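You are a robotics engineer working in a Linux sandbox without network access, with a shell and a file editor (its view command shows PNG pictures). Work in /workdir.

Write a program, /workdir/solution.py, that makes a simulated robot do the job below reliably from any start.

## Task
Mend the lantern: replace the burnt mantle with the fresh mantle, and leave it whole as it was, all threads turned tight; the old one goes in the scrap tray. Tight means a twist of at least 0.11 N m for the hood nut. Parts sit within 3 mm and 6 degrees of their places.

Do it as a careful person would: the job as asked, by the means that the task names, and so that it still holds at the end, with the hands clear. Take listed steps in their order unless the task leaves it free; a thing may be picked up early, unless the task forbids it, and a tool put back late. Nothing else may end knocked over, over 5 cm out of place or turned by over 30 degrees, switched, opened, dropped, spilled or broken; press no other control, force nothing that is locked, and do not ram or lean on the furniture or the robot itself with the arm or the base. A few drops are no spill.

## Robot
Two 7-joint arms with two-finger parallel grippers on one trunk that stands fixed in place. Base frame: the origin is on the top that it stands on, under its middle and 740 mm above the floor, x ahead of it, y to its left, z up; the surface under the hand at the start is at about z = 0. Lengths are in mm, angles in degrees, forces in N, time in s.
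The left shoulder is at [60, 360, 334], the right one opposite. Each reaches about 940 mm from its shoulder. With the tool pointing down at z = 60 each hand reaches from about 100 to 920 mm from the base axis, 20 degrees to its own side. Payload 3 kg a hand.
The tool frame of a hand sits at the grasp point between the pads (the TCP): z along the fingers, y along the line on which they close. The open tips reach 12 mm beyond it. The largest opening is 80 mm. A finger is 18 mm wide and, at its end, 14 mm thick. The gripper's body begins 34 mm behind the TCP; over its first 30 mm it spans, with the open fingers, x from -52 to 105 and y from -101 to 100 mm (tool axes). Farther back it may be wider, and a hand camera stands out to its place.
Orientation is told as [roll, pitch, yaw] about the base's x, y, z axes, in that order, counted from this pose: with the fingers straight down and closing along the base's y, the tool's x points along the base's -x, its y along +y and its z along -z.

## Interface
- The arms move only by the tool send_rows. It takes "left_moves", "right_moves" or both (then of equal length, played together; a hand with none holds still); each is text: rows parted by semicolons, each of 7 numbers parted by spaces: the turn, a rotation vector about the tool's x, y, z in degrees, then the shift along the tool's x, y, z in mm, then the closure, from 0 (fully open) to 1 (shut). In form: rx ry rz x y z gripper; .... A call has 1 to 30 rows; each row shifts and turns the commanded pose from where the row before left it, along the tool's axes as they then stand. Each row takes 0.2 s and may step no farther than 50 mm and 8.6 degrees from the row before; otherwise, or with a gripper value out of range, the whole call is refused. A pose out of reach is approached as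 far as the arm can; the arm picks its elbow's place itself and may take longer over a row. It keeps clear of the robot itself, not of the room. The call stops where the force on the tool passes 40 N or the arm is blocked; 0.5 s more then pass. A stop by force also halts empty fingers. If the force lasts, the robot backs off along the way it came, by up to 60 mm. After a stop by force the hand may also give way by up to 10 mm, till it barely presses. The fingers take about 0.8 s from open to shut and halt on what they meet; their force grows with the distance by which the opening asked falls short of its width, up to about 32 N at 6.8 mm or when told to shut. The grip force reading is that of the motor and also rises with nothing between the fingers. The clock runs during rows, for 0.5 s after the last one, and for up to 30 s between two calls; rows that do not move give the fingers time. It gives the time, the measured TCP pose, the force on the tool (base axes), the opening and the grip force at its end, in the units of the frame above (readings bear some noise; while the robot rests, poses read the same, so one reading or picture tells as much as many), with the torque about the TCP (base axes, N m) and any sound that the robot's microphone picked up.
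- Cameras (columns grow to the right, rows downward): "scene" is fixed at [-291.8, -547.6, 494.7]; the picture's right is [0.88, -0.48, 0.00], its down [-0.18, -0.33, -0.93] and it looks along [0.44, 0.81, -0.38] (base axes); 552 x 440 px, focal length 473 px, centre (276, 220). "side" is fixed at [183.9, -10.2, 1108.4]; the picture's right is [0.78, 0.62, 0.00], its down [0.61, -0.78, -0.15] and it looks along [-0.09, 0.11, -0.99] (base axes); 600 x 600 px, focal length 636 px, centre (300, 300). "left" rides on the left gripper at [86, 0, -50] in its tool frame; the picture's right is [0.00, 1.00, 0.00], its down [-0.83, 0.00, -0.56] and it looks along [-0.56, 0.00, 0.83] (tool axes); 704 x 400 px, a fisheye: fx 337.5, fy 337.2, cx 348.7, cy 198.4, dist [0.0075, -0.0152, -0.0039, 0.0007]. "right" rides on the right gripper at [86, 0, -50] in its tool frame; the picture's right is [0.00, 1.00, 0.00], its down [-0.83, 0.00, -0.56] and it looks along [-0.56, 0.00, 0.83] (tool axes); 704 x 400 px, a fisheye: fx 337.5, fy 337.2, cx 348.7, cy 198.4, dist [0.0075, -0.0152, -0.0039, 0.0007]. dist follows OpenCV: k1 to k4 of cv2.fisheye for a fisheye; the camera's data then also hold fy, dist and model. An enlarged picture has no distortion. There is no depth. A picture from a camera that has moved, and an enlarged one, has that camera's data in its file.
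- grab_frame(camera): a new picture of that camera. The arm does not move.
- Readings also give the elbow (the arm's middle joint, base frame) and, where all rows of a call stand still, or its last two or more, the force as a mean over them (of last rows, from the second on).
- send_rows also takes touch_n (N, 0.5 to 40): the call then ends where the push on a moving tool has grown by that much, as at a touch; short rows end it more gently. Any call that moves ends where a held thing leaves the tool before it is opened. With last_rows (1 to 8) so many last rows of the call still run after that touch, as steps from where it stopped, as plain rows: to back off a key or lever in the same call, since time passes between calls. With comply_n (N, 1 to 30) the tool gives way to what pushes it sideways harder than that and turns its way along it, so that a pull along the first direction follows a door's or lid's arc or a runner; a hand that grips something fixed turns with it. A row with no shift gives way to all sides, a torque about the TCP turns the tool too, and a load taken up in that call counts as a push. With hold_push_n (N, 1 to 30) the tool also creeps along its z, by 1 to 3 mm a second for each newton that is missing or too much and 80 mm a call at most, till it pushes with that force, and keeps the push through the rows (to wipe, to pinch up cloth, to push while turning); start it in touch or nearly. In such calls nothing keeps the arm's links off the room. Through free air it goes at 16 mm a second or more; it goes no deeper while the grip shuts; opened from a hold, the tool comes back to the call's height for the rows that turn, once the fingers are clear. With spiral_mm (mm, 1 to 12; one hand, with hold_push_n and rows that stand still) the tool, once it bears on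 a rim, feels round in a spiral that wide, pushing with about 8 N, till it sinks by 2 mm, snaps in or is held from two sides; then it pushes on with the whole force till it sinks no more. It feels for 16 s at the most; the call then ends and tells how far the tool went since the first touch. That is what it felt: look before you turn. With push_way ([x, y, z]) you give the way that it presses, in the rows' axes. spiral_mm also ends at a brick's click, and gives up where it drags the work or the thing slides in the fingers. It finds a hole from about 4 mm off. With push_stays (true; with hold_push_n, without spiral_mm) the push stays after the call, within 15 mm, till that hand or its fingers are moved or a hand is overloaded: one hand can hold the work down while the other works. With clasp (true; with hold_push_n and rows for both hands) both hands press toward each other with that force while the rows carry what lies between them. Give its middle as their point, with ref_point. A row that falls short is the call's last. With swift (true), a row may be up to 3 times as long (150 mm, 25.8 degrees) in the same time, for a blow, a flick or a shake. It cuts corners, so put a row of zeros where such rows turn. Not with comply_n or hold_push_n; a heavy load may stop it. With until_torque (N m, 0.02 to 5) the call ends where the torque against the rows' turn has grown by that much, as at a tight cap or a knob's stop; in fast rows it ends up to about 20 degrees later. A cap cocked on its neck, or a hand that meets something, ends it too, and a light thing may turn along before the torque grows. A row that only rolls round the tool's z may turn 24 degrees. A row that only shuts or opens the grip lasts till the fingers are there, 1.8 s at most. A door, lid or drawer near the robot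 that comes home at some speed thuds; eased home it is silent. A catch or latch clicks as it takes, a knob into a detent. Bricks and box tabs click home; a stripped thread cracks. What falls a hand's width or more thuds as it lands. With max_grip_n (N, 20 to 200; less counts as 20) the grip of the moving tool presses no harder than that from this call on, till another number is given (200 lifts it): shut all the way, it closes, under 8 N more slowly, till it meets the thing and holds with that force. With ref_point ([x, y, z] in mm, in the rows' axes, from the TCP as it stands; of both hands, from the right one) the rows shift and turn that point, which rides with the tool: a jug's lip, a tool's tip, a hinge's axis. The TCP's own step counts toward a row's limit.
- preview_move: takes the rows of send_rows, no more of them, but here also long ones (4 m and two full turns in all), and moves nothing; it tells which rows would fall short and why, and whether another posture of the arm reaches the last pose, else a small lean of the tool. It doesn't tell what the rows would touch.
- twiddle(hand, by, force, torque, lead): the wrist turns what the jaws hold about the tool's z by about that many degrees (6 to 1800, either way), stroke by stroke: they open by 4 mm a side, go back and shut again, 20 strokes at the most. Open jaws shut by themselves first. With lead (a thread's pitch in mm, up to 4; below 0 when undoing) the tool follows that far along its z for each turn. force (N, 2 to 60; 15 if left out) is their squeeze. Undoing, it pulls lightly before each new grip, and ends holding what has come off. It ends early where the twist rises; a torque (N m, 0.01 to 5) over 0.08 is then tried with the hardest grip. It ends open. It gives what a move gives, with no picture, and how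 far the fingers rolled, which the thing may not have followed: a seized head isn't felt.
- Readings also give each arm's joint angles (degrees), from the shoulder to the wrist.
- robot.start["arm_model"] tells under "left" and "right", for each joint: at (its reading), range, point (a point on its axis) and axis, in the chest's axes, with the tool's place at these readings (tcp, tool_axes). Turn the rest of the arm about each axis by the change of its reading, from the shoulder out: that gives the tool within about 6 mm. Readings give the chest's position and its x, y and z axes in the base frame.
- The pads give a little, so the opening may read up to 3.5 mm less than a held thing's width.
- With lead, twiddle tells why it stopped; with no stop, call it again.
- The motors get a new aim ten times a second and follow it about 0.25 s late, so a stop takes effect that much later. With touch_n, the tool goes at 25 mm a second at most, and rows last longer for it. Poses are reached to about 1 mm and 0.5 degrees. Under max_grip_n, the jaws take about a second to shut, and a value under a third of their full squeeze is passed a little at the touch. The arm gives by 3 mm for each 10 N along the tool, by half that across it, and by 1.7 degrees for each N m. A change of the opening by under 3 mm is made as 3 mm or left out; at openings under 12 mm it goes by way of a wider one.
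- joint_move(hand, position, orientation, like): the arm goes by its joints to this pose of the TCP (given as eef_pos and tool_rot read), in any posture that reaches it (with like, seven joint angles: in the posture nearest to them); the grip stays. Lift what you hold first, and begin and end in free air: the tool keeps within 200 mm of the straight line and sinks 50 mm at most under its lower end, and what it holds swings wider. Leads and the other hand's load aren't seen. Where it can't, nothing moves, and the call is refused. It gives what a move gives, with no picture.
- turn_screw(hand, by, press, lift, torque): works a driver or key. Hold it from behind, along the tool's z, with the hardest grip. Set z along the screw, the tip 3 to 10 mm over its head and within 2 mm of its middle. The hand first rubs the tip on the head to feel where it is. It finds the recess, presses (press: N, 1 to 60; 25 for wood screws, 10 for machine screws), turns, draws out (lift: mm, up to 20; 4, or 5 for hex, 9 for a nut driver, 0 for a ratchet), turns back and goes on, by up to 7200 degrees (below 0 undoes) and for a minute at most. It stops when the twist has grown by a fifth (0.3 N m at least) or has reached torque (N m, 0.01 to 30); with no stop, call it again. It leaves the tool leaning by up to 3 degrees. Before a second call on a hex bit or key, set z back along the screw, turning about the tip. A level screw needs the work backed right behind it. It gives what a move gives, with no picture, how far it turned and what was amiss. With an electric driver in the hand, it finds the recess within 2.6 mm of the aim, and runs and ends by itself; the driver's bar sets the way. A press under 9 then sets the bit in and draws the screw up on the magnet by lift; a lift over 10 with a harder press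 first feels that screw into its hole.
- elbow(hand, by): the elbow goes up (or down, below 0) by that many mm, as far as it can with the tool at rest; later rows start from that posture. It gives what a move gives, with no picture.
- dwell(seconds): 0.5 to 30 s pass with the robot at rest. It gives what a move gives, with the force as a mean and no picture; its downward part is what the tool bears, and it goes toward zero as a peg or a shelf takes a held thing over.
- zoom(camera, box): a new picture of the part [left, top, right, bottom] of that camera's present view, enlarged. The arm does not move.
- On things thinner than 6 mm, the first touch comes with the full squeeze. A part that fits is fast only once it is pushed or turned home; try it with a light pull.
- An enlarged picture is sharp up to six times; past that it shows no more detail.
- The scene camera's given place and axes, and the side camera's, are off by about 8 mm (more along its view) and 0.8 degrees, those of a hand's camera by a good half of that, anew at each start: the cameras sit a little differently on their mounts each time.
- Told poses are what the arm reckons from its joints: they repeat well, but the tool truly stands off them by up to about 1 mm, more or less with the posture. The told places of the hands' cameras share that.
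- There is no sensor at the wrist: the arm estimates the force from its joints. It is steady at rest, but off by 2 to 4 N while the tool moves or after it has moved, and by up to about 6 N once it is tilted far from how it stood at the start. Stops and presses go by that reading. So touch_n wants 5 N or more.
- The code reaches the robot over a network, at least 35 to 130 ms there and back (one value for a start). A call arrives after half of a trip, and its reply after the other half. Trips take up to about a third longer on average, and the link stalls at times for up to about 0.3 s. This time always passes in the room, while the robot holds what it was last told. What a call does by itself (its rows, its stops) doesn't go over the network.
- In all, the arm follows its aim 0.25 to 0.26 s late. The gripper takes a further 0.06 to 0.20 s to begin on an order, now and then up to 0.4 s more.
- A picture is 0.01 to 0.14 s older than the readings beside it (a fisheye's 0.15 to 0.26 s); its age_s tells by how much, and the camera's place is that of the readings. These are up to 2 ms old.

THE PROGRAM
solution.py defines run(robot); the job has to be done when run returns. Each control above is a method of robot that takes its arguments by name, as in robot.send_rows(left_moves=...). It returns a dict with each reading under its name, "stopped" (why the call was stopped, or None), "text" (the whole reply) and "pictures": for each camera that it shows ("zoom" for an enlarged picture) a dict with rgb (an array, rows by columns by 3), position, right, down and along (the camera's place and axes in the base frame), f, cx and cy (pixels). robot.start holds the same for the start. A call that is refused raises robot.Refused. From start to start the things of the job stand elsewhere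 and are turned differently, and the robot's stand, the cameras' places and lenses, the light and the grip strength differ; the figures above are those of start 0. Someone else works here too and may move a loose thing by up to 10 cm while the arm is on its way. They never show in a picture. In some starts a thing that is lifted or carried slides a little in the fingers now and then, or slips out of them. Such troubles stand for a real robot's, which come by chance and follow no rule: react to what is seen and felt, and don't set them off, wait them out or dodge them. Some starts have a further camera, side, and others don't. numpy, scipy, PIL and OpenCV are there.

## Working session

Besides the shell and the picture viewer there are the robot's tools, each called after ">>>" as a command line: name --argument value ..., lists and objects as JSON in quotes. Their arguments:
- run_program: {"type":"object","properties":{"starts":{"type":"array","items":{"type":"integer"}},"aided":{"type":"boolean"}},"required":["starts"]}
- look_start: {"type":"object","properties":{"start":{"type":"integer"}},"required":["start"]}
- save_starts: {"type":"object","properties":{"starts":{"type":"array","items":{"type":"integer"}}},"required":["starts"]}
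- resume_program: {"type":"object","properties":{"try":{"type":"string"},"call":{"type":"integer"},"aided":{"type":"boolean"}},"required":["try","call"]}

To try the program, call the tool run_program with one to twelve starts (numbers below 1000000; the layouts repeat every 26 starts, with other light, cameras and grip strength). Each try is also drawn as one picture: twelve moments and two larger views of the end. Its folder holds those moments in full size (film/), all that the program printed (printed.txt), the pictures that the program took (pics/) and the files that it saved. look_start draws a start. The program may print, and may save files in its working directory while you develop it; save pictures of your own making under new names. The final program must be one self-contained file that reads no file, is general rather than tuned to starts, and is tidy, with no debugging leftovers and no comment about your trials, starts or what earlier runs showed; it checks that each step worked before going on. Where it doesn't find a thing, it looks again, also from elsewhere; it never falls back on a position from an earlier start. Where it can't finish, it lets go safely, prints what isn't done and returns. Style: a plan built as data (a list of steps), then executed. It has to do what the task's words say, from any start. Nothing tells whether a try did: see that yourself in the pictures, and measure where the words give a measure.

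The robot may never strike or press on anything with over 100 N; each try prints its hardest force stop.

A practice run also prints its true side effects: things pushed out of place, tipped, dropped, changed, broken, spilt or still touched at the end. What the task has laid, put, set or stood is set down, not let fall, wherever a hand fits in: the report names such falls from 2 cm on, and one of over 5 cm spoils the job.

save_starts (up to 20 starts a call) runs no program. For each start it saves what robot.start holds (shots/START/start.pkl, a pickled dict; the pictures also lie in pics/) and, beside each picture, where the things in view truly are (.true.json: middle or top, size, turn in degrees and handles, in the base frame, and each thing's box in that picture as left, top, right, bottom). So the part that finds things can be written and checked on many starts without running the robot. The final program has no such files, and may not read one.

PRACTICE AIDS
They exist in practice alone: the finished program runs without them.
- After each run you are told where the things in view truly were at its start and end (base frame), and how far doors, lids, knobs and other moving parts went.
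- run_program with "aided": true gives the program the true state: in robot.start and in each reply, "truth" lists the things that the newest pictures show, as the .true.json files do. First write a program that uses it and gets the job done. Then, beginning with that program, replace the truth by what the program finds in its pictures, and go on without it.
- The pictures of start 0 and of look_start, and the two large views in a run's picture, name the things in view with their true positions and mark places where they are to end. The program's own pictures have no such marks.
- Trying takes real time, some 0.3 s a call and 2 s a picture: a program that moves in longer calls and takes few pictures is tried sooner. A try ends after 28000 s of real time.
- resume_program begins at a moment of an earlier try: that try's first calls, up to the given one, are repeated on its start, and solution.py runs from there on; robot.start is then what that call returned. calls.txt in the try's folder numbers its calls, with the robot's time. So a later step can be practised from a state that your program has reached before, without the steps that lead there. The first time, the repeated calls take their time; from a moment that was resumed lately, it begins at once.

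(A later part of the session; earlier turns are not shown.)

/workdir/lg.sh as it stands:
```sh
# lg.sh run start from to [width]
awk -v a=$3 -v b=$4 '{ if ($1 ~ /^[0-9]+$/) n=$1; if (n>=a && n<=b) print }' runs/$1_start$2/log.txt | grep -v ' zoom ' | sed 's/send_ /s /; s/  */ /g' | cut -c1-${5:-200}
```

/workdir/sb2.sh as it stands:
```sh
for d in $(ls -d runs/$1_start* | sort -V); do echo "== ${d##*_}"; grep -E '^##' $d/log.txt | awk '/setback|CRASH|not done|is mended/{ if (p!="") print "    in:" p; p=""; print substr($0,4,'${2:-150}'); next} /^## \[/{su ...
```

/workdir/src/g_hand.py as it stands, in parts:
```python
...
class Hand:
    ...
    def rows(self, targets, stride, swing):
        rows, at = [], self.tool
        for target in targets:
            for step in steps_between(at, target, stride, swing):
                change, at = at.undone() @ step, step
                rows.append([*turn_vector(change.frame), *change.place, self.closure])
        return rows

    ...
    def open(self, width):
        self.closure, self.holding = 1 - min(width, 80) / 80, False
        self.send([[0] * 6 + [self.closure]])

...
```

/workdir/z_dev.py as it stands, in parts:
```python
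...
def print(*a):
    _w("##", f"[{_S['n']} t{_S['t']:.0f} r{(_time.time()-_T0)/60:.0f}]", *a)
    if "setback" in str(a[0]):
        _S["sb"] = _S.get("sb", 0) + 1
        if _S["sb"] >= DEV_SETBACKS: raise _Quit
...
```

>>> run_program --starts '[0,3,4,8,9,10,11,12,13,17,21,22]' --aided true

```text
start 0: the program ran to its end; ended at 1229 s after 790 calls; force stops 0; side effects: none; picture: runs/038_start0/film.png
truly, at the start (base frame, mm): fresh mantle middle [82.0, 239.0, 19.0], turned 140.0 degrees; lantern globe middle [190.0, 50.0, 157.0], turned -90.0 degrees; globe guard middle [190.0, 50.0, 158.0], turned -90.0 degrees; lantern hood middle [190.0, 50.0, 198.0], turned -90.0 degrees; hood nut middle [190.0, 50.0, 216.0], turned -90.0 degrees; burnt mantle middle [190.0, 50.0, 159.0], turned -90.0 degrees; scrap tray inside top [176.0, -145.0, 4.0], turned -67.0 degrees; leaflet middle [403.0, 430.0, 133.0], turned -77.0 degrees
truly, at the end (base frame, mm): fresh mantle middle [189.0, 50.0, 159.0], turned -96.0 degrees; lantern globe middle [189.0, 50.0, 157.0], turned -95.0 degrees; globe guard middle [189.0, 50.0, 158.0], turned -94.0 degrees; lantern hood middle [189.0, 50.0, 198.0], turned -94.0 degrees; hood nut middle [189.0, 50.0, 216.0], turned -42.0 degrees; burnt mantle middle [190.0, -169.0, 23.0], turned -104.0 degrees; scrap tray inside top [178.0, -145.0, 4.0], turned -66.0 degrees
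setbacks 1 ## [790 t1229 r36] the lantern is mended

start 3: the program ran to its end; ended at 1078 s after 710 calls; force stops 0; side effects: none; picture: runs/038_start3/film.png
truly, at the start (base frame, mm): fresh mantle middle [233.0, 333.0, 19.0], turned -22.0 degrees; lantern globe middle [190.0, 50.0, 157.0], turned -90.0 degrees; globe guard middle [190.0, 50.0, 158.0], turned -90.0 degrees; lantern hood middle [190.0, 50.0, 198.0], turned -90.0 degrees; hood nut middle [190.0, 50.0, 216.0], turned -90.0 degrees; burnt mantle middle [190.0, 50.0, 159.0], turned -90.0 degrees; scrap tray inside top [75.0, -184.0, 4.0], turned -102.0 degrees; leaflet middle [494.0, 376.0, 133.0], turned -98.0 degrees
truly, at the end (base frame, mm): fresh mantle middle [190.0, 57.0, 159.0], turned 1.0 degrees; lantern globe middle [191.0, 57.0, 157.0], turned -89.0 degrees; globe guard middle [190.0, 56.0, 158.0], turned -90.0 degrees; lantern hood middle [189.0, 56.0, 198.0], turned -88.0 degrees; hood nut middle [190.0, 57.0, 216.0], turned 16.0 degrees; burnt mantle middle [88.0, -186.0, 23.0], turned -54.0 degrees; scrap tray inside top [75.0, -184.0, 4.0], turned -102.0 degrees
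setbacks 1 ## [710 t1078 r32] the lantern is mended

start 4: the program ran to its end; ended at 739 s after 448 calls; force stops 0; side effects: lan base was pushed out of place; picture: runs/038_start4/film.png
truly, at the start (base frame, mm): fresh mantle middle [124.0, 184.0, 19.0], turned 54.0 degrees; lantern globe middle [170.0, 113.0, 157.0], turned -135.0 degrees; globe guard middle [170.0, 113.0, 158.0], turned -135.0 degrees; lantern hood middle [170.0, 113.0, 198.0], turned -135.0 degrees; hood nut middle [170.0, 113.0, 216.0], turned -135.0 degrees; burnt mantle middle [170.0, 113.0, 159.0], turned -135.0 degrees; scrap tray inside top [93.0, -116.0, 4.0], turned -145.0 degrees; leaflet middle [549.0, 77.0, 133.0], turned -132.0 degrees
truly, at the end (base frame, mm): fresh mantle middle [231.0, 7.0, 159.0], turned 96.0 degrees; lantern globe middle [220.0, 165.0, 28.0], turned -131.0 degrees; globe guard middle [410.0, 330.0, 29.0], turned -134.0 degrees; lantern hood middle [261.0, -183.0, 11.0], turned -104.0 degrees; hood nut middle [410.0, 210.0, 7.0], turned -35.0 degrees; burnt mantle middle [93.0, -115.0, 23.0], turned -166.0 degrees; scrap tray inside top [93.0, -116.0, 4.0], turned -145.0 degrees; mantle block middle [304.0, 262.0, 13.0], turned -135.0 degrees; lantern base middle [244.0, -6.0, 113.0], turned -134.0 degrees; leaflet middle [549.0, 77.0, 133.0], turned -132.0 degrees; scrap tray middle [93.0, -116.0, 15.0], turned -145.0 degrees
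  return _methods._mean(a, axis=axis, dtype=dtype,
  ret = um.true_divide(
setbacks 6 ## [448 t739 r23]   setback: the globe is not where it was expected

start 8: the program ran to its end; ended at 978 s after 603 calls; force stops 0; side effects: none; picture: runs/038_start8/film.png
truly, at the start (base frame, mm): fresh mantle middle [199.0, -296.0, 31.0], turned -108.0 degrees; lantern globe middle [110.0, -150.0, 157.0], turned 90.0 degrees; globe guard middle [110.0, -150.0, 158.0], turned 90.0 degrees; lantern hood middle [110.0, -150.0, 198.0], turned 90.0 degrees; hood nut middle [110.0, -150.0, 216.0], turned 90.0 degrees; burnt mantle middle [110.0, -150.0, 159.0], turned 90.0 degrees; scrap tray inside top [171.0, 101.0, 4.0], turned 119.0 degrees
truly, at the end (base frame, mm): fresh mantle middle [104.0, -158.0, 159.0], turned -142.0 degrees; lantern globe middle [105.0, -157.0, 157.0], turned 96.0 degrees; globe guard middle [104.0, -157.0, 161.0], turned 96.0 degrees; lantern hood middle [105.0, -158.0, 201.0], turned -18.0 degrees; hood nut middle [105.0, -158.0, 222.0], turned 67.0 degrees; burnt mantle middle [181.0, 82.0, 23.0], turned 29.0 degrees; scrap tray inside top [171.0, 101.0, 4.0], turned 119.0 degrees; lantern base middle [86.0, -160.0, 113.0], turned 95.0 degrees; mantle block middle [181.0, -327.0, 13.0], turned 115.0 degrees; scrap tray middle [171.0, 101.0, 15.0], turned 119.0 degrees
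setbacks 6 ## [603 t978 r27]   setback: neither arm finds a clear way

start 9: the program ran to its end; ended at 1159 s after 745 calls; force stops 0; side effects: none; picture: runs/038_start9/film.png
truly, at the start (base frame, mm): fresh mantle middle [228.0, -469.0, 19.0], turned 72.0 degrees; lantern globe middle [160.0, -200.0, 157.0], turned 90.0 degrees; globe guard middle [160.0, -200.0, 158.0], turned 90.0 degrees; lantern hood middle [160.0, -200.0, 198.0], turned 90.0 degrees; hood nut middle [160.0, -200.0, 216.0], turned 90.0 degrees; burnt mantle middle [160.0, -200.0, 159.0], turned 90.0 degrees; scrap tray inside top [136.0, 2.0, 4.0], turned 88.0 degrees
truly, at the end (base frame, mm): fresh mantle middle [158.0, -200.0, 159.0], turned 67.0 degrees; lantern globe middle [158.0, -199.0, 157.0], turned 88.0 degrees; globe guard middle [158.0, -199.0, 158.0], turned 90.0 degrees; lantern hood middle [158.0, -201.0, 198.0], turned 90.0 degrees; hood nut middle [158.0, -200.0, 216.0], turned -164.0 degrees; burnt mantle middle [135.0, 2.0, 23.0], turned 49.0 degrees; scrap tray inside top [136.0, 2.0, 4.0], turned 88.0 degrees
setbacks 2 ## [745 t1158 r32] the lantern is mended

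start 10: the program ran to its end; ended at 1146 s after 732 calls; force stops 0; side effects: none; picture: runs/038_start10/film.png
truly, at the start (base frame, mm): fresh mantle middle [139.0, 139.0, 19.0], turned 123.0 degrees; lantern globe middle [190.0, -150.0, 157.0], turned -90.0 degrees; globe guard middle [190.0, -150.0, 158.0], turned -90.0 degrees; lantern hood middle [190.0, -150.0, 198.0], turned -90.0 degrees; hood nut middle [190.0, -150.0, 216.0], turned -90.0 degrees; burnt mantle middle [190.0, -150.0, 159.0], turned -90.0 degrees; scrap tray inside top [282.0, -407.0, 4.0], turned -58.0 degrees; leaflet middle [559.0, 97.0, 133.0], turned -93.0 degrees; scrap tray middle [282.0, -407.0, 15.0], turned -58.0 degrees
truly, at the end (base frame, mm): fresh mantle middle [189.0, -151.0, 159.0], turned 134.0 degrees; globe guard middle [190.0, -151.0, 158.0], turned -89.0 degrees; lantern hood middle [191.0, -150.0, 198.0], turned -90.0 degrees; hood nut middle [190.0, -151.0, 216.0], turned -70.0 degrees; burnt mantle middle [298.0, -397.0, 23.0], turned -48.0 degrees; scrap tray inside top [282.0, -407.0, 4.0], turned -58.0 degrees
setbacks 1 ## [732 t1146 r32] the lantern is mended

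start 11: the program ran to its end; ended at 1080 s after 718 calls; force stops 0; side effects: none; picture: runs/038_start11/film.png
truly, at the start (base frame, mm): fresh mantle middle [249.0, 262.0, 19.0], turned -177.0 degrees; lantern globe middle [190.0, 50.0, 157.0], turned -90.0 degrees; globe guard middle [190.0, 50.0, 158.0], turned -90.0 degrees; lantern hood middle [190.0, 50.0, 198.0], turned -90.0 degrees; hood nut middle [190.0, 50.0, 216.0], turned -90.0 degrees; burnt mantle middle [190.0, 50.0, 159.0], turned -90.0 degrees; scrap tray inside top [200.0, -231.0, 4.0], turned -65.0 degrees; leaflet middle [452.0, 374.0, 133.0], turned -98.0 degrees
truly, at the end (base frame, mm): fresh mantle middle [193.0, 56.0, 159.0], turned -105.0 degrees; lantern globe middle [194.0, 55.0, 157.0], turned -85.0 degrees; globe guard middle [194.0, 56.0, 158.0], turned -87.0 degrees; lantern hood middle [193.0, 56.0, 198.0], turned -87.0 degrees; hood nut middle [193.0, 56.0, 216.0], turned -71.0 degrees; burnt mantle middle [214.0, -226.0, 23.0], turned -111.0 degrees; scrap tray inside top [200.0, -231.0, 4.0], turned -65.0 degrees
setbacks 0 ## [718 t1080 r32] the lantern is mended

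start 12: the program ran to its end; ended at 787 s after 377 calls; force stops 0; side effects: none; picture: runs/038_start12/film.png
truly, at the start (base frame, mm): fresh mantle middle [153.0, 254.0, 19.0], turned -5.0 degrees; lantern globe middle [140.0, 0.0, 157.0], turned -90.0 degrees; globe guard middle [140.0, 0.0, 158.0], turned -90.0 degrees; lantern hood middle [140.0, 0.0, 198.0], turned -90.0 degrees; hood nut middle [140.0, 0.0, 216.0], turned -90.0 degrees; burnt mantle middle [140.0, 0.0, 159.0], turned -90.0 degrees; scrap tray inside top [20.0, -195.0, 4.0], turned -110.0 degrees; leaflet middle [552.0, 199.0, 133.0], turned -91.0 degrees
truly, at the end (base frame, mm): fresh mantle middle [153.0, 254.0, 19.0], turned -5.0 degrees; lantern globe middle [289.0, 29.0, 28.0], turned -90.0 degrees; globe guard middle [290.0, -151.0, 29.0], turned -92.0 degrees; lantern hood middle [349.0, -30.0, 11.0], turned -90.0 degrees; hood nut middle [320.0, 91.0, 7.0], turned 35.0 degrees; burnt mantle middle [259.0, 150.0, 19.0], turned -91.0 degrees; scrap tray inside top [20.0, -195.0, 4.0], turned -110.0 degrees; mantle block middle [130.0, 200.0, 13.0], turned -90.0 degrees; leaflet middle [552.0, 199.0, 133.0], turned -91.0 degrees; lantern base middle [160.0, 2.0, 113.0], turned -91.0 degrees
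setbacks 6 ## [377 t787 r52]   setback: there is no room to work in

start 13: the program ran to its end; ended at 980 s after 666 calls; force stops 0; side effects: none; picture: runs/038_start13/film.png
truly, at the start (base frame, mm): fresh mantle middle [289.0, 180.0, 19.0], turned 94.0 degrees; lantern globe middle [190.0, 50.0, 157.0], turned -90.0 degrees; globe guard middle [190.0, 50.0, 158.0], turned -90.0 degrees; lantern hood middle [190.0, 50.0, 198.0], turned -90.0 degrees; hood nut middle [190.0, 50.0, 216.0], turned -90.0 degrees; burnt mantle middle [190.0, 50.0, 159.0], turned -90.0 degrees; scrap tray inside top [281.0, -178.0, 4.0], turned -106.0 degrees; leaflet middle [580.0, 280.0, 133.0], turned -96.0 degrees
truly, at the end (base frame, mm): fresh mantle middle [189.0, 48.0, 159.0], turned 90.0 degrees; lantern globe middle [189.0, 48.0, 157.0], turned -91.0 degrees; globe guard middle [189.0, 47.0, 158.0], turned -90.0 degrees; lantern hood middle [189.0, 48.0, 198.0], turned -90.0 degrees; hood nut middle [189.0, 48.0, 216.0], turned 7.0 degrees; burnt mantle middle [292.0, -180.0, 23.0], turned -133.0 degrees; scrap tray inside top [281.0, -178.0, 4.0], turned -106.0 degrees
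setbacks 0 ## [666 t980 r29] the lantern is mended

start 17: the program ran to its end; ended at 1044 s after 673 calls; force stops 0; side effects: none; picture: runs/038_start17/film.png
truly, at the start (base frame, mm): fresh mantle middle [209.0, 302.0, 19.0], turned -16.0 degrees; lantern globe middle [190.0, 50.0, 157.0], turned -90.0 degrees; globe guard middle [190.0, 50.0, 158.0], turned -90.0 degrees; lantern hood middle [190.0, 50.0, 198.0], turned -90.0 degrees; hood nut middle [190.0, 50.0, 216.0], turned -90.0 degrees; burnt mantle middle [190.0, 50.0, 159.0], turned -90.0 degrees; scrap tray inside top [211.0, -204.0, 4.0], turned -65.0 degrees; leaflet middle [540.0, 210.0, 133.0], turned -81.0 degrees
truly, at the end (base frame, mm): fresh mantle middle [187.0, 54.0, 159.0], turned -9.0 degrees; lantern globe middle [188.0, 54.0, 157.0], turned -94.0 degrees; globe guard middle [187.0, 53.0, 158.0], turned -94.0 degrees; lantern hood middle [187.0, 54.0, 198.0], turned -91.0 degrees; hood nut middle [187.0, 54.0, 216.0], turned 17.0 degrees; burnt mantle middle [226.0, -199.0, 23.0], turned -100.0 degrees; scrap tray inside top [211.0, -204.0, 4.0], turned -65.0 degrees
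setbacks 0 ## [673 t1044 r30] the lantern is mended

start 21: the program ran to its end; ended at 1129 s after 784 calls; force stops 0; side effects: none; picture: runs/038_start21/film.png
truly, at the start (base frame, mm): fresh mantle middle [230.0, 273.0, 19.0], turned -39.0 degrees; lantern globe middle [190.0, 150.0, 157.0], turned -90.0 degrees; globe guard middle [190.0, 150.0, 158.0], turned -90.0 degrees; lantern hood middle [190.0, 150.0, 198.0], turned -90.0 degrees; hood nut middle [190.0, 150.0, 216.0], turned -90.0 degrees; burnt mantle middle [190.0, 150.0, 159.0], turned -90.0 degrees; scrap tray inside top [161.0, -96.0, 4.0], turned -58.0 degrees; leaflet middle [467.0, 426.0, 133.0], turned -95.0 degrees
truly, at the end (base frame, mm): fresh mantle middle [189.0, 153.0, 159.0], turned -62.0 degrees; lantern globe middle [189.0, 152.0, 157.0], turned -92.0 degrees; globe guard middle [189.0, 153.0, 158.0], turned -92.0 degrees; lantern hood middle [189.0, 153.0, 198.0], turned -85.0 degrees; hood nut middle [189.0, 152.0, 216.0], turned -33.0 degrees; burnt mantle middle [169.0, -92.0, 23.0], turned -140.0 degrees; scrap tray inside top [161.0, -97.0, 4.0], turned -58.0 degrees
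setbacks 3 ## [784 t1129 r33] the lantern is mended

start 22: the program ran to its end; ended at 1070 s after 693 calls; force stops 0; side effects: none; picture: runs/038_start22/film.png
truly, at the start (base frame, mm): fresh mantle middle [128.0, -215.0, 19.0], turned -42.0 degrees; lantern globe middle [160.0, -100.0, 157.0], turned 90.0 degrees; globe guard middle [160.0, -100.0, 158.0], turned 90.0 degrees; lantern hood middle [160.0, -100.0, 198.0], turned 90.0 degrees; hood nut middle [160.0, -100.0, 216.0], turned 90.0 degrees; burnt mantle middle [160.0, -100.0, 159.0], turned 90.0 degrees; scrap tray inside top [159.0, 93.0, 4.0], turned 70.0 degrees
truly, at the end (base frame, mm): fresh mantle middle [161.0, -99.0, 159.0], turned -121.0 degrees; lantern globe middle [159.0, -99.0, 157.0], turned 88.0 degrees; globe guard middle [160.0, -98.0, 158.0], turned 85.0 degrees; lantern hood middle [160.0, -99.0, 198.0], turned 90.0 degrees; hood nut middle [160.0, -99.0, 216.0], turned -177.0 degrees; burnt mantle middle [166.0, 112.0, 23.0], turned 92.0 degrees; scrap tray inside top [159.0, 93.0, 4.0], turned 70.0 degrees
setbacks 0 ## [693 t1070 r31] the lantern is mended
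```

```bash
cd /workdir && ./sb2.sh 038 190
```

```text
== start0
    in: put the burnt mantle in the scrap tray
[448 t735 r23]   setback: the left arm stopped: out of reach
    in: withdraw the hands
[790 t1229 r36] the lantern is mended
== start3
    in: put on the guard
[427 t701 r20]   setback: the guard is not seen in its place
    in: withdraw the hands
[710 t1078 r32] the lantern is mended
== start4
    in: take off the nut
[313 t490 r17]   setback: the right arm stopped: stopped in row 6 (right hand): the arm was blocked (upper arm on something outside); the commanded pose is now the measured one
[317 t500 r17]   setback: the right arm stopped: stopped in row 5 (right hand): the arm was blocked (upper arm on something outside); the commanded pose is now the measured one
[321 t504 r17]   setback: the right arm stopped: stopped in row 2 (right hand): the arm was blocked (upper arm on something outside); the commanded pose is now the measured one
[324 t508 r17]   setback: the right arm stopped: stopped in row 2 (right hand): the arm was blocked (upper arm on something outside); the commanded pose is now the measured one
[327 t512 r17]   setback: the right arm stopped: stopped in row 4 (right hand): the arm was blocked (upper arm on something outside); the commanded pose is now the measured one
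    in: put on the globe
[448 t739 r23]   setback: the globe is not where it was expected
== start8
    in: tighten the nut
[603 t978 r27]   setback: neither arm finds a clear way
[603 t978 r27]   setback: neither arm finds a clear way
[603 t978 r27]   setback: neither arm finds a clear way
[603 t978 r27]   setback: neither arm finds a clear way
[603 t978 r27]   setback: neither arm finds a clear way
[603 t978 r27]   setback: neither arm finds a clear way
== start9
    in: calibrate the right camera
[72 t154 r5]   setback: the right arm did not get to its posture: None
    in: take off the globe
[365 t597 r18]   setback: the left arm stopped: stopped in row 5 (left hand): the held thing left the tool; the commanded pose is now the measured one
    in: withdraw the hands
[745 t1158 r32] the lantern is mended
== start10
    in: take off the guard
[332 t523 r16]   setback: the left arm stopped: stopped in row 5 (left hand): the held thing left the tool; the commanded pose is now the measured one
    in: withdraw the hands
[732 t1146 r32] the lantern is mended
== start11
    in: withdraw the hands
[718 t1080 r32] the lantern is mended
== start12
    in: put the burnt mantle in the scrap tray
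[354 t557 r23]   setback: there is no room to work in
[355 t591 r28]   setback: there is no room to work in
[356 t626 r32]   setback: there is no room to work in
[375 t718 r40]   setback: there is no room to work in
[376 t752 r46]   setback: there is no room to work in
[377 t787 r52]   setback: there is no room to work in
== start13
    in: withdraw the hands
[666 t980 r29] the lantern is mended
== start17
    in: withdraw the hands
[673 t1044 r30] the lantern is mended
== start21
    in: put the burnt mantle in the scrap tray
[374 t559 r17]   setback: the right arm stopped: stopped in row 8 (right hand): the held thing left the tool; the commanded pose is now the measured one
    in: put on the fresh mantle
[434 t656 r20]   setback: the fresh mantle is not seen in its place
    in: put on the hood
[514 t803 r23]   setback: the right arm stopped: stopped in row 6 (right hand): the held thing left the tool; the commanded pose is now the measured one
    in: withdraw the hands
[784 t1129 r33] the lantern is mended
== start22
    in: withdraw the hands
[693 t1070 r31] the lantern is mended
```

```bash
cd /workdir && grep -n '^##' runs/038_start8/log.txt | cut -c1-150 | head -40; grep -n 'route' runs/038_start8/log.txt | tail -12
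```

```text
1:## [0 t0 r0] raise the arms
10:## [8 t27 r0] look over the table
31:## hedge [('365', '180')]
32:## [24 t72 r3] calibrate the left camera
68:## camera error left (1.8,-1.6,-11.0) (-0.01,0.16,0.12) lantern (111.6,-149.5,0.0)
69:## [47 t114 r3] calibrate the right camera
103:## camera error right (-3.8,-0.1,-10.3) (0.10,-0.02,-0.07) lantern (109.3,-148.9,0.0)
104:## [68 t149 r4] find the other things
131:## [88 t171 r5] clear the way for the fresh mantle
132:## [88 t171 r6] unscrew the nut
455:## [395 t597 r18] take off the nut
482:## [416 t639 r19] take off the hood
507:## [435 t671 r20] take off the guard
532:## [455 t710 r21] take off the globe
555:## [473 t745 r22] put the burnt mantle in the scrap tray
582:## [494 t778 r22] put on the fresh mantle
619:## [523 t836 r24] put on the globe
644:## [542 t870 r24] put on the guard
670:## [562 t906 r25] put on the hood
697:## [582 t942 r26] put on the nut
725:## [603 t978 r27] tighten the nut
726:## [603 t978 r27]   setback: neither arm finds a clear way
727:## [603 t978 r27]   setback: neither arm finds a clear way
728:## [603 t978 r27]   setback: neither arm finds a clear way
729:## [603 t978 r27]   setback: neither arm finds a clear way
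730:## [603 t978 r27]   setback: neither arm finds a clear way
731:## [603 t978 r27]   setback: neither arm finds a clear way
732:## world {'lantern': '(104.7,-156.9,0.0)', 'scrap tray': '(172.1,101.0,-3.3)', 'mantle block': '(176.1,-329.9,-1.3)', 'burnt mantle': '(181.9,82.1
142:   route left of 6 cost 1.07 src (109,-149,215) goal (109,-149,215) open 40 h70 t0 lift 0.0
463:   route left of 6 cost 3.22 src (105,-158,215) goal (290,-90,0) open 32 h50 t0 lift 70.0
488:   route left of 6 cost 3.43 src (105,-157,187) goal (290,0,0) open 50 h50 t0 lift 70.0
514:   route left of 12 cost 3.54 src (105,-159,129) goal (290,-180,0) open 76 h210 t40 lift 70.0
537:   route left of 12 cost 3.97 src (105,-157,129) goal (230,-60,0) open 64 h220 t42 lift 70.0
561:   route left of 12 cost 3.23 src (105,-157,140) goal (181,78,2) open 40 h190 t40 lift 70.0
589:   route left of 7 cost 5.54 src (194,-299,11) goal (105,-157,140) open 40 h225 t48 lift 70.0
598:   route left of 12 cost 5.94 src (199,-296,8) goal (105,-157,140) open 40 h225 t48 lift 70.0
624:   route left of 12 cost 2.41 src (229,-60,-3) goal (105,-156,129) open 64 h240 t42 lift 70.0
650:   route left of 12 cost 2.35 src (291,-180,-3) goal (104,-157,129) open 76 h270 t40 lift 70.0
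676:   route left of 1 cost 4.22 src (290,-1,-2) goal (106,-157,187) open 50 h40 t0 lift 70.0
703:   route left of 1 cost 4.29 src (291,-89,-2) goal (104,-157,215) open 40 h300 t0 lift 150.0
```

View /workdir/runs/038_start8/film.png

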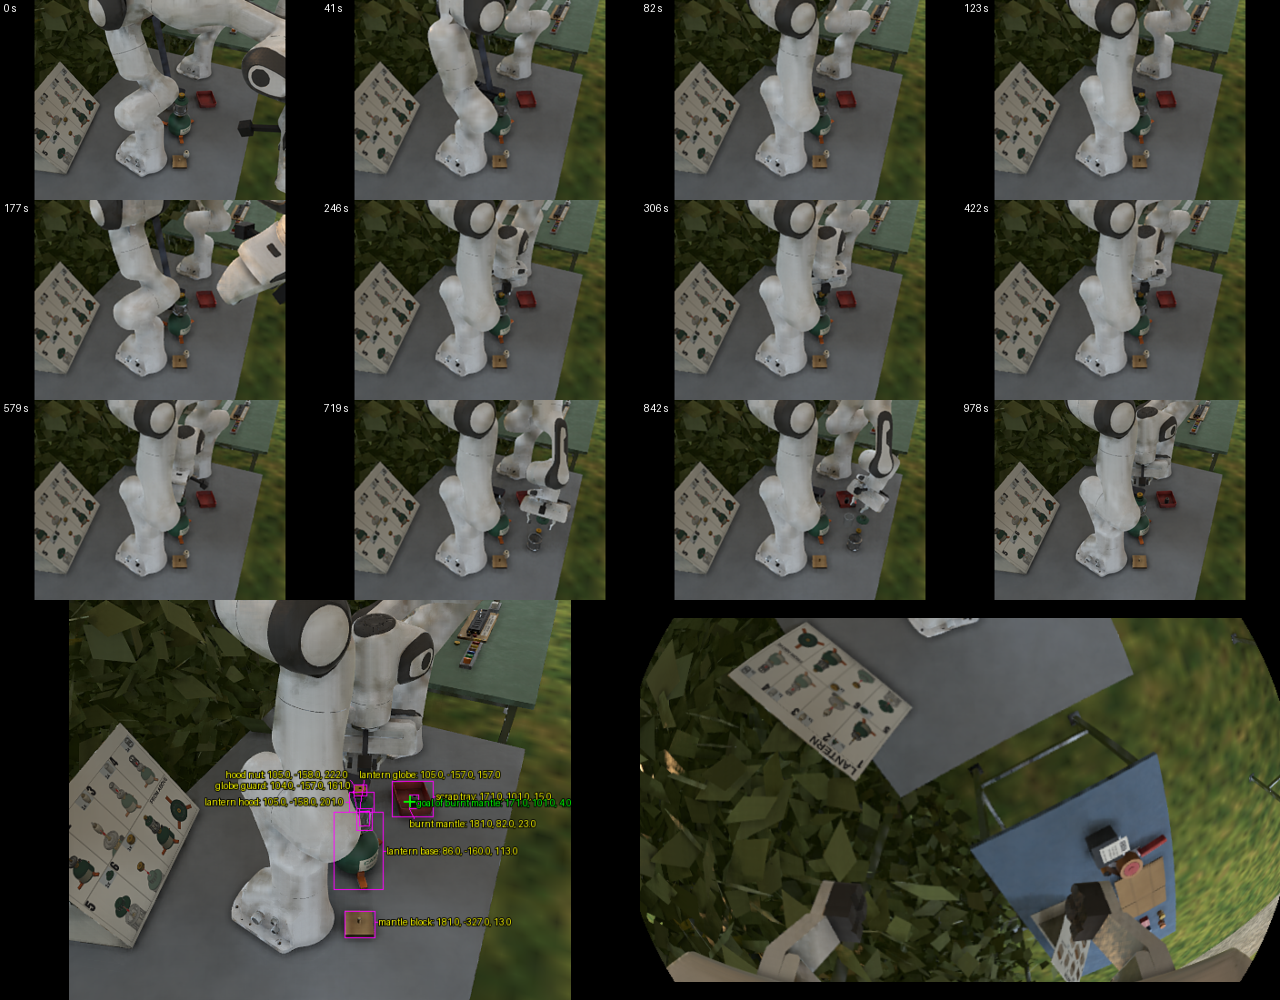

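```bash
cd /workdir && ./lg.sh 038 8 542 603 210 | sed 's/ q (.*)//' 
```

```text
 fit 542 globe foot (104.2,-157.4,126.0) ax (0.01,0.00,1.00) yaw-0 moved (-1.7,-0.3,-3.0) score 0.60 ERR (0.4,0.6,-3.5) tilt0
## [542 t870 r24] put on the guard
543 right joint t874 r1 (-65.1,-564.6,804.2) h59 t6 F (-0.3,-2.5,0.5) M (0.13,0.02,0.22) w79.9 
544 left joint t875 r1 (197.3,-89.1,203.3) h225 t42 F (-1.2,-1.1,-1.0) M (0.11,-0.06,-0.15) w63.6 
545 left joint t877 r1 (289.9,-136.6,101.7) h270 t40 F (-1.5,0.3,0.5) M (0.09,-0.13,0.17) w63.6 
546 left s t878 r1 (290.2,-136.5,101.7) h270 t40 F (-0.8,0.0,1.2) M (0.20,-0.10,0.02) w75.5 
547 left preview_move every row is in reach
 route left of 12 cost 2.35 src (291,-180,-3) goal (104,-157,129) open 76 h270 t40 lift 70.0
 fit 548 guard foot (290.5,-180.4,-2.6) ax (0.00,0.00,1.00) yaw60 moved (-0.1,0.1,0.2) score 0.56 ERR (0.5,0.6,-2.6) tilt0
549 left s t880 r1 (290.3,-136.2,100.8) h270 t40 F (-0.9,0.7,0.5) M (0.05,-0.19,0.02) w75.5 
550 left s t883 r13 {'touch_n': 8} (290.3,-177.8,50.9) h270 t40 F (-2.3,0.5,0.3) M (0.15,-0.04,0.21) w75.5 
551 left s t884 r1 {'max_grip_n': 20} (290.3,-177.8,50.9) h270 t40 F (-2.4,0.5,0.4) M (0.15,-0.04,0.22) w59.6 
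552 left s t886 r6 (291.1,-177.4,121.6) h270 t40 F (-0.1,-1.6,0.1) M (0.23,0.02,-0.17) w59.6 
553 left s t889 r9 (163.0,-123.6,294.8) h210 t40 F (-0.8,-1.2,-0.9) M (0.19,0.00,-0.05) w59.2 
 fit 554 lantern foot (106.2,-157.4,-0.2) ax (0.00,0.00,1.00) yaw0 moved (0.3,-0.2,-0.2) score 0.38 
555 left s t891 r4 (108.1,-156.4,293.7) h210 t40 F (-1.0,-0.5,-1.1) M (0.23,0.05,0.00) w59.2 
 fit 556 guard foot (106.4,-157.4,240.0) ax (0.02,0.01,1.00) yaw0 moved (0.6,0.4,0.3) score 0.53 ERR (0.8,0.8,-3.0) tilt1
557 left s t892 r1 (107.0,-156.8,293.9) h210 t39 F (-0.1,-1.1,-0.9) M (0.27,0.18,-0.16) w59.2 
558 left s t899 r30 {'touch_n': 6} (107.1,-157.4,221.3) h210 t39 F (-1.3,-0.3,-0.4) M (0.11,-0.22,-0.05) w59.2 
559 left s t903 r17 {'touch_n': 6} (107.0,-157.9,185.0) h210 t39 F (-0.7,-0.6,-0.5) M (0.08,-0.08,0.02) w59.2: the force on the tool changed by as much as
560 left s t904 r1 (107.0,-157.9,185.0) h210 t39 F (-0.8,-0.7,-0.8) M (0.08,-0.07,0.02) w75.5 
561 left s t906 r6 (142.0,-135.4,233.3) h210 t39 F (-2.0,0.0,-2.4) M (0.01,-0.07,0.03) w75.5 
 fit 562 guard foot (106.1,-154.7,128.8) ax (-0.00,0.01,1.00) yaw0 moved (-0.1,0.7,-0.2) score 0.26 ERR (3.0,2.6,-3.2) tilt5
## [562 t906 r25] put on the hood
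563 right joint t911 r1 (-65.0,-564.5,804.2) h59 t6 F (-0.5,-2.5,0.5) M (0.20,0.01,0.21) w79.9 
564 left joint t913 r1 (257.5,-29.4,111.1) h129 t12 F (1.2,2.0,-0.8) M (-0.09,0.09,-0.01) w75.5 
565 left joint t915 r1 (290.0,-0.7,86.4) h40 t0 F (-0.8,2.1,-0.9) M (-0.18,-0.13,-0.08) w75.5 
566 left s t917 r1 (290.1,-0.7,86.3) h40 t0 F (-0.8,2.1,-0.9) M (-0.19,-0.14,-0.08) w51.4 
567 left preview_move every row is in reach
 route left of 1 cost 4.22 src (290,-1,-2) goal (106,-157,187) open 50 h40 t0 lift 70.0
 fit 568 hood foot (289.7,-1.3,-1.8) ax (0.00,0.00,1.00) yaw0 moved (-0.6,-0.5,0.1) score 0.56 ERR (-0.3,-1.3,-1.8) tilt0
 fit 568 hood foot (296.0,5.8,19.5) ax (0.00,-0.00,-1.00) yaw0 moved (-0.3,0.6,-0.6) score 0.22 ERR (6.0,5.8,-2.5) tilt0
569 left s t919 r1 (289.7,-2.4,85.1) h40 t0 F (-1.2,0.4,0.9) M (0.02,-0.19,0.02) w51.4 
570 left s t922 r13 {'touch_n': 8} (290.5,-0.2,20.7) h40 t0 F (0.3,1.1,-0.4) M (-0.13,-0.09,-0.03) w51.4 
571 left s t923 r1 {'max_grip_n': 20} (290.3,-0.3,21.4) h40 t0 F (0.0,2.1,4.0) M (-0.12,0.24,-0.05) w33.3 
572 left s t925 r6 (289.5,-1.0,89.6) h40 t0 F (-0.4,1.0,0.1) M (-0.01,-0.08,0.00) w33.3 
573 left s t929 r16 (85.3,-95.8,264.5) h290 t0 F (0.4,1.0,-2.2) M (-0.09,-0.02,0.01) w33.3 
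 fit 574 lantern foot (104.3,-156.5,0.1) ax (0.00,0.00,1.00) yaw0 moved (0.1,0.8,0.1) score 0.24 
575 left s t931 r4 (104.3,-156.8,262.1) h290 t0 F (-0.2,1.4,0.1) M (-0.07,0.19,0.02) w33.3 
 fit 576 hood foot (104.1,-154.1,238.3) ax (-0.01,0.02,1.00) yaw-110 moved (-0.3,2.6,-1.3) score 0.47 ERR (-0.0,3.1,-2.7) tilt0
577 left s t933 r1 (104.0,-160.0,261.8) h290 t1 F (-0.3,2.2,-0.2) M (-0.16,0.11,0.02) w33.3 
578 left s t938 r23 {'touch_n': 6} (104.5,-160.1,213.5) h290 t1 F (-1.5,2.2,-0.1) M (0.10,-0.10,0.11) w33.3: the force on the tool changed by as much as
579 left s t939 r3 {'touch_n': 6} (104.4,-160.3,213.2) h290 t1 F (-0.9,3.6,1.4) M (-0.07,-0.10,0.08) w33.3: the force on the tool changed by as much as w
580 left s t940 r1 (104.7,-160.5,213.2) h290 t1 F (-0.2,1.5,-0.2) M (-0.24,-0.06,0.02) w49.2 
581 left s t942 r6 (106.0,-160.2,275.5) h290 t1 F (-0.7,1.4,0.0) M (-0.09,-0.12,-0.12) w49.2 
 fit 582 hood foot (104.8,-156.8,187.3) ax (-0.02,0.03,1.00) yaw0 moved (0.4,-0.2,0.3) score 0.42 ERR (-0.4,1.6,-2.7) tilt5
## [582 t942 r26] put on the nut
583 right joint t948 r1 (-65.1,-564.6,804.2) h59 t6 F (-0.1,-3.1,0.2) M (0.21,0.10,0.27) w79.9 
584 left joint t949 r1 (239.7,-130.5,275.8) h305 t1 F (-0.5,1.1,0.9) M (-0.29,-0.07,-0.02) w49.2 
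585 left joint t951 r1 (291.2,-89.3,80.1) h300 t0 F (0.5,1.7,0.7) M (-0.08,0.10,-0.07) w49.2 
586 left s t952 r1 (291.0,-89.4,80.2) h300 t0 F (0.6,1.5,1.3) M (-0.07,0.12,-0.04) w40.0 
587 left preview_move every row is in reach
 route left of 1 cost 4.29 src (291,-89,-2) goal (104,-157,215) open 40 h300 t0 lift 150.0
 fit 588 hood nut foot (291.0,-86.5,-2.1) ax (0.00,0.00,1.00) yaw0 moved (-0.2,0.6,-0.3) score 0.65 ERR (0.0,1.5,-2.1) tilt0
 fit 588 hood nut foot (290.5,-85.0,13.0) ax (0.00,-0.00,-1.00) yaw0 moved (-0.7,0.2,0.8) score 0.28 ERR (-0.5,3.0,-1.0) tilt0
589 left s t954 r1 (290.8,-87.3,79.1) h300 t0 F (1.3,2.6,1.2) M (-0.16,0.12,-0.11) w40.0 
590 left s t957 r13 {'touch_n': 8} (291.0,-86.3,14.4) h300 t0 F (-0.2,0.2,0.0) M (-0.06,-0.10,0.12) w40.0 
591 left s t958 r1 {'max_grip_n': 20} (291.0,-86.2,14.4) h300 t0 F (-0.1,0.4,0.0) M (-0.06,-0.11,0.12) w24.1 
592 left s t962 r13 (290.8,-85.9,163.6) h300 t0 F (0.1,-0.3,-1.5) M (0.07,0.10,-0.05) w24.1 
593 left s t964 r10 (82.2,-95.7,256.3) h290 t0 F (-0.7,3.1,0.2) M (-0.28,-0.16,0.05) w24.1 
 fit 594 lantern foot (104.7,-156.9,1.2) ax (0.00,0.00,1.00) yaw0 moved (0.4,-0.4,1.2) score 0.23 
595 left s t966 r4 (105.0,-156.7,256.9) h290 t0 F (-0.5,2.0,-0.9) M (-0.16,-0.02,-0.04) w24.1 
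 fit 596 hood nut foot (104.9,-154.6,240.1) ax (-0.01,-0.01,1.00) yaw-10 moved (-0.1,2.1,-0.3) score 0.63 ERR (-0.1,4.3,-2.9) tilt1
597 left s t968 r1 (104.8,-159.1,256.6) h290 t1 F (-0.6,0.7,-0.2) M (-0.04,-0.08,0.10) w24.1 
598 left s t970 r12 {'touch_n': 6} (104.5,-159.5,239.3) h290 t1 F (0.6,2.1,1.4) M (-0.04,0.05,0.16) w24.1: the force on the tool changed by as much as wa
599 left s t972 r5 {'touch_n': 6} (104.5,-159.5,239.1) h290 t1 F (-0.7,2.2,0.5) M (-0.03,-0.08,0.08) w24.1: the force on the tool changed by as much as w
600 left s t975 r2 {'hold_push_n': 5} (104.2,-156.7,229.2) h290 t1 F (-0.6,3.4,-0.1) M (-0.15,-0.02,0.04) w24.1: it sank and bears again, or is held from
601 left s t976 r1 (104.4,-156.7,230.2) h290 t1 F (0.0,1.8,1.1) M (-0.16,-0.08,-0.02) w41.1 
602 left s t978 r6 (105.5,-158.0,296.5) h290 t1 F (0.1,0.8,0.1) M (-0.06,-0.02,-0.06) w41.1 
 fit 603 hood nut foot (104.6,-156.8,213.4) ax (0.00,0.01,1.00) yaw-0 moved (-0.1,0.1,-1.6) score 0.61 ERR (-0.4,1.2,-1.6) tilt0
## [603 t978 r27] tighten the nut
## [603 t978 r27] setback: neither arm finds a clear way
## [603 t978 r27] setback: neither arm finds a clear way
## [603 t978 r27] setback: neither arm finds a clear way
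## [603 t978 r27] setback: neither arm finds a clear way
## [603 t978 r27] setback: neither arm finds a clear way
## [603 t978 r27] setback: neither arm finds a clear way
## world {'lantern': '(104.7,-156.9,0.0)', 'scrap tray': '(172.1,101.0,-3.3)', 'mantle block': '(176.1,-329.9,-1.3)', 'burnt mantle': '(181.9,82.1,0.7)'} {'fresh mantle': 140.0, 'globe': 129.0, 'guard': 129.0, 
```

```bash
cd /workdir && cat > t46.py <<'E'
import sys,re,glob,numpy as np
for run in sys.argv[1:]:
  for d in sorted(glob.glob(f'runs/{run}_start*'),key=lambda s:int(s.split('start')[1])):
    hand=None; rows={}; cal=[]
    for l in open(d+'/log.txt'):
        m=re.match(r'\d+ (left|right) ',l)
        if m: hand=m.group(1)
        if 'camera error' in l: cal.append(l.split()[4])
        m=re.match(r'\s+fit \d+ (.*) foot \((.*?)\) ax \((.*?)\).*score (\S+) ERR \((.*?)\)',l)
        if m and float(m.group(4))>0.33 and m.group(1) in('hood nut','hood','guard','globe','fresh mantle'):
            z=float(m.group(2).split(',')[2]); e=np.array(m.group(5).split(','),float)
            if np.abs(e).max()>7: continue
            k='tab' if z<5 else 'held' if (z>230 or 30<z<100) else 'lan'
            rows.setdefault((hand,k),[]).append(e[2])
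    print(d[5:],*cal,' '.join(f"{h[0]}.{k} {np.median(v):.1f}±{np.std(v):.1f}" for (h,k),v in sorted(rows.items()) if len(v)>2))
E
python3 t46.py 038 036 031
```

```text
038_start0 (4.7,-0.6,-2.7) (-3.5,1.8,-3.9) r.held -0.2±1.8 r.lan -0.1±0.7 r.tab -0.8±0.6
038_start3 (1.1,2.6,1.5) (-0.8,-4.8,1.8) r.held -0.4±0.7 r.lan -0.3±0.4 r.tab -0.2±0.6
038_start4 (-0.8,1.0,-7.6) (2.9,8.1,9.1) l.held 0.0±0.2 l.tab -0.3±0.8 r.lan 0.1±0.6 r.tab -0.7±1.0
038_start8 (1.8,-1.6,-11.0) (-3.8,-0.1,-10.3) l.held -3.0±0.8 l.lan -2.1±1.1 l.tab -2.6±0.6
038_start9 (4.9,-2.9,-7.1) (-0.7,2.2,-3.3) l.held -0.5±0.8 l.lan 0.1±0.6 l.tab -0.3±1.4 r.held -0.2±1.3 r.lan -0.4±0.1 r.tab -0.9±0.7
038_start10 (2.3,3.2,-9.3) (0.2,0.2,-5.6) l.held -0.9±0.7 l.lan -0.5±0.5 l.tab -0.6±0.5 r.held -0.7±0.9 r.lan -0.9±0.7 r.tab -1.2±0.8
038_start11 (-1.3,-3.5,-9.8) (-0.9,-5.2,7.0) r.held -0.3±0.7 r.lan -0.2±0.7 r.tab -0.9±0.7
038_start12 (-1.9,2.1,1.2) (-1.9,1.9,-6.5) r.held -1.0±0.6 r.lan -0.4±0.4 r.tab -0.7±0.8
038_start13 (-1.9,-1.3,6.9) (-1.6,1.5,2.0) r.held -0.4±0.7 r.lan -0.1±0.5 r.tab -0.6±0.7
038_start17 (4.1,-2.8,-2.0) (-1.7,-0.8,0.4) r.held -0.2±0.6 r.lan -0.1±0.5 r.tab -0.8±0.7
038_start21 (-1.9,3.6,-6.1) (5.3,0.7,-10.9) r.held -0.9±0.9 r.lan 0.1±1.1 r.tab -0.5±0.7
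038_start22 (0.7,-0.2,4.3) (2.9,-4.0,-3.0) r.held -0.8±0.4 r.lan -0.3±0.5 r.tab -0.9±0.9
036_start0 (4.5,-0.6,-2.9) (-3.2,1.6,-3.9) r.tab -2.7±0.8
036_start2 (0.2,1.7,-1.6) (-0.5,-1.2,0.3) r.held -0.2±0.7 r.lan -0.1±0.8 r.tab -0.5±0.8
036_start4 (-0.6,0.6,-7.7) (3.0,8.0,9.2) r.lan 0.3±0.2
036_start7 (-0.4,2.4,2.5) (2.8,-0.1,11.7) r.held -0.5±0.5 r.lan 0.2±0.7 r.tab -0.4±0.8
036_start9 (4.9,-3.2,-7.0) (-1.0,2.6,-3.5) l.held -1.1±0.2 l.lan -0.2±0.5 l.tab 0.2±0.9 r.held -0.5±1.3 r.lan -0.2±0.3 r.tab -1.3±0.7
036_start11 (-1.2,-3.0,-9.8) (-1.3,-5.0,6.9) r.lan -0.5±0.4 r.tab -0.7±0.5
036_start12 (-1.5,2.7,1.1) (-2.2,1.9,-6.4) l.held -0.8±0.4 l.tab -1.1±0.5 r.lan -0.3±0.4 r.tab -0.6±0.8
036_start16 (4.0,-1.3,9.0) (-2.2,3.1,5.6) l.held 0.0±0.9 l.lan -1.0±0.6 l.tab -1.0±0.6 r.held -0.3±0.6 r.lan 0.1±0.6 r.tab -0.2±0.6
036_start18 (-4.2,1.3,-2.8) (1.6,2.7,-1.7) r.held -0.9±0.6 r.lan 0.1±0.6 r.tab -0.7±0.7
036_start19 (-1.1,2.5,-0.2) (1.5,-5.9,-1.0) l.held -1.0±0.6 l.tab -2.0±0.2 r.held -0.6±1.1 r.lan -0.3±0.6 r.tab -0.7±0.4
036_start22 (0.5,-0.2,4.3) (2.5,-3.8,-3.1) r.held -1.1±1.3 r.lan -0.5±0.7 r.tab -1.3±0.7
036_start23 (1.9,4.6,-0.4) (-2.7,0.2,1.7) l.lan -0.3±0.5 l.tab -0.7±0.9 r.held -0.6±0.8 r.lan 0.0±0.6 r.tab -1.1±1.0
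031_start1 (-1.5,3.6,-4.9) (-4.3,-1.3,0.6) r.held -0.4±0.7 r.lan -0.6±0.6 r.tab -0.9±0.9
031_start3 (0.9,2.7,1.2) (-1.2,-4.5,2.0) r.held -0.6±0.9 r.lan -0.5±0.5 r.tab -0.4±0.6
031_start5 (-1.3,-0.3,0.3) (2.1,-2.0,-4.5) l.held -0.5±0.6 l.lan -0.8±0.6 l.tab -0.7±1.3
031_start6 (0.2,-1.6,2.7) (1.8,-2.1,-4.2) l.held -0.2±0.6 l.lan -0.1±0.7 l.tab -0.2±0.7
031_start8 (1.8,-1.8,-12.8) (-3.7,-0.5,-10.1) l.held -1.0±1.0 l.lan -0.7±0.6 l.tab -0.4±1.0
031_start10 (2.7,2.9,-9.6) 
031_start13 (-1.4,-1.4,6.8) (-1.7,1.9,2.0) l.held -0.3±1.0 l.lan -0.6±0.7 l.tab -0.5±0.6 r.tab -0.3±0.2
031_start14 (-2.7,1.6,7.5) (-0.8,-1.9,-3.6) r.held -0.6±0.3 r.lan -0.2±0.6 r.tab -0.6±1.0
031_start15 (0.5,0.7,0.4) (-4.1,0.0,8.3) r.held -0.2±0.5 r.lan -0.6±0.5 r.tab -0.7±0.8
031_start17 
031_start20 (1.5,3.0,-4.1) (2.3,3.1,-3.9) l.held -0.5±0.3 l.lan 0.4±0.4 l.tab 0.0±1.0 r.held -2.6±1.4 r.tab -1.7±0.7
031_start21 (-2.5,4.3,-6.1) (5.7,0.8,-10.9) r.held -1.0±0.8 r.lan -0.3±0.6 r.tab -0.6±0.7
```

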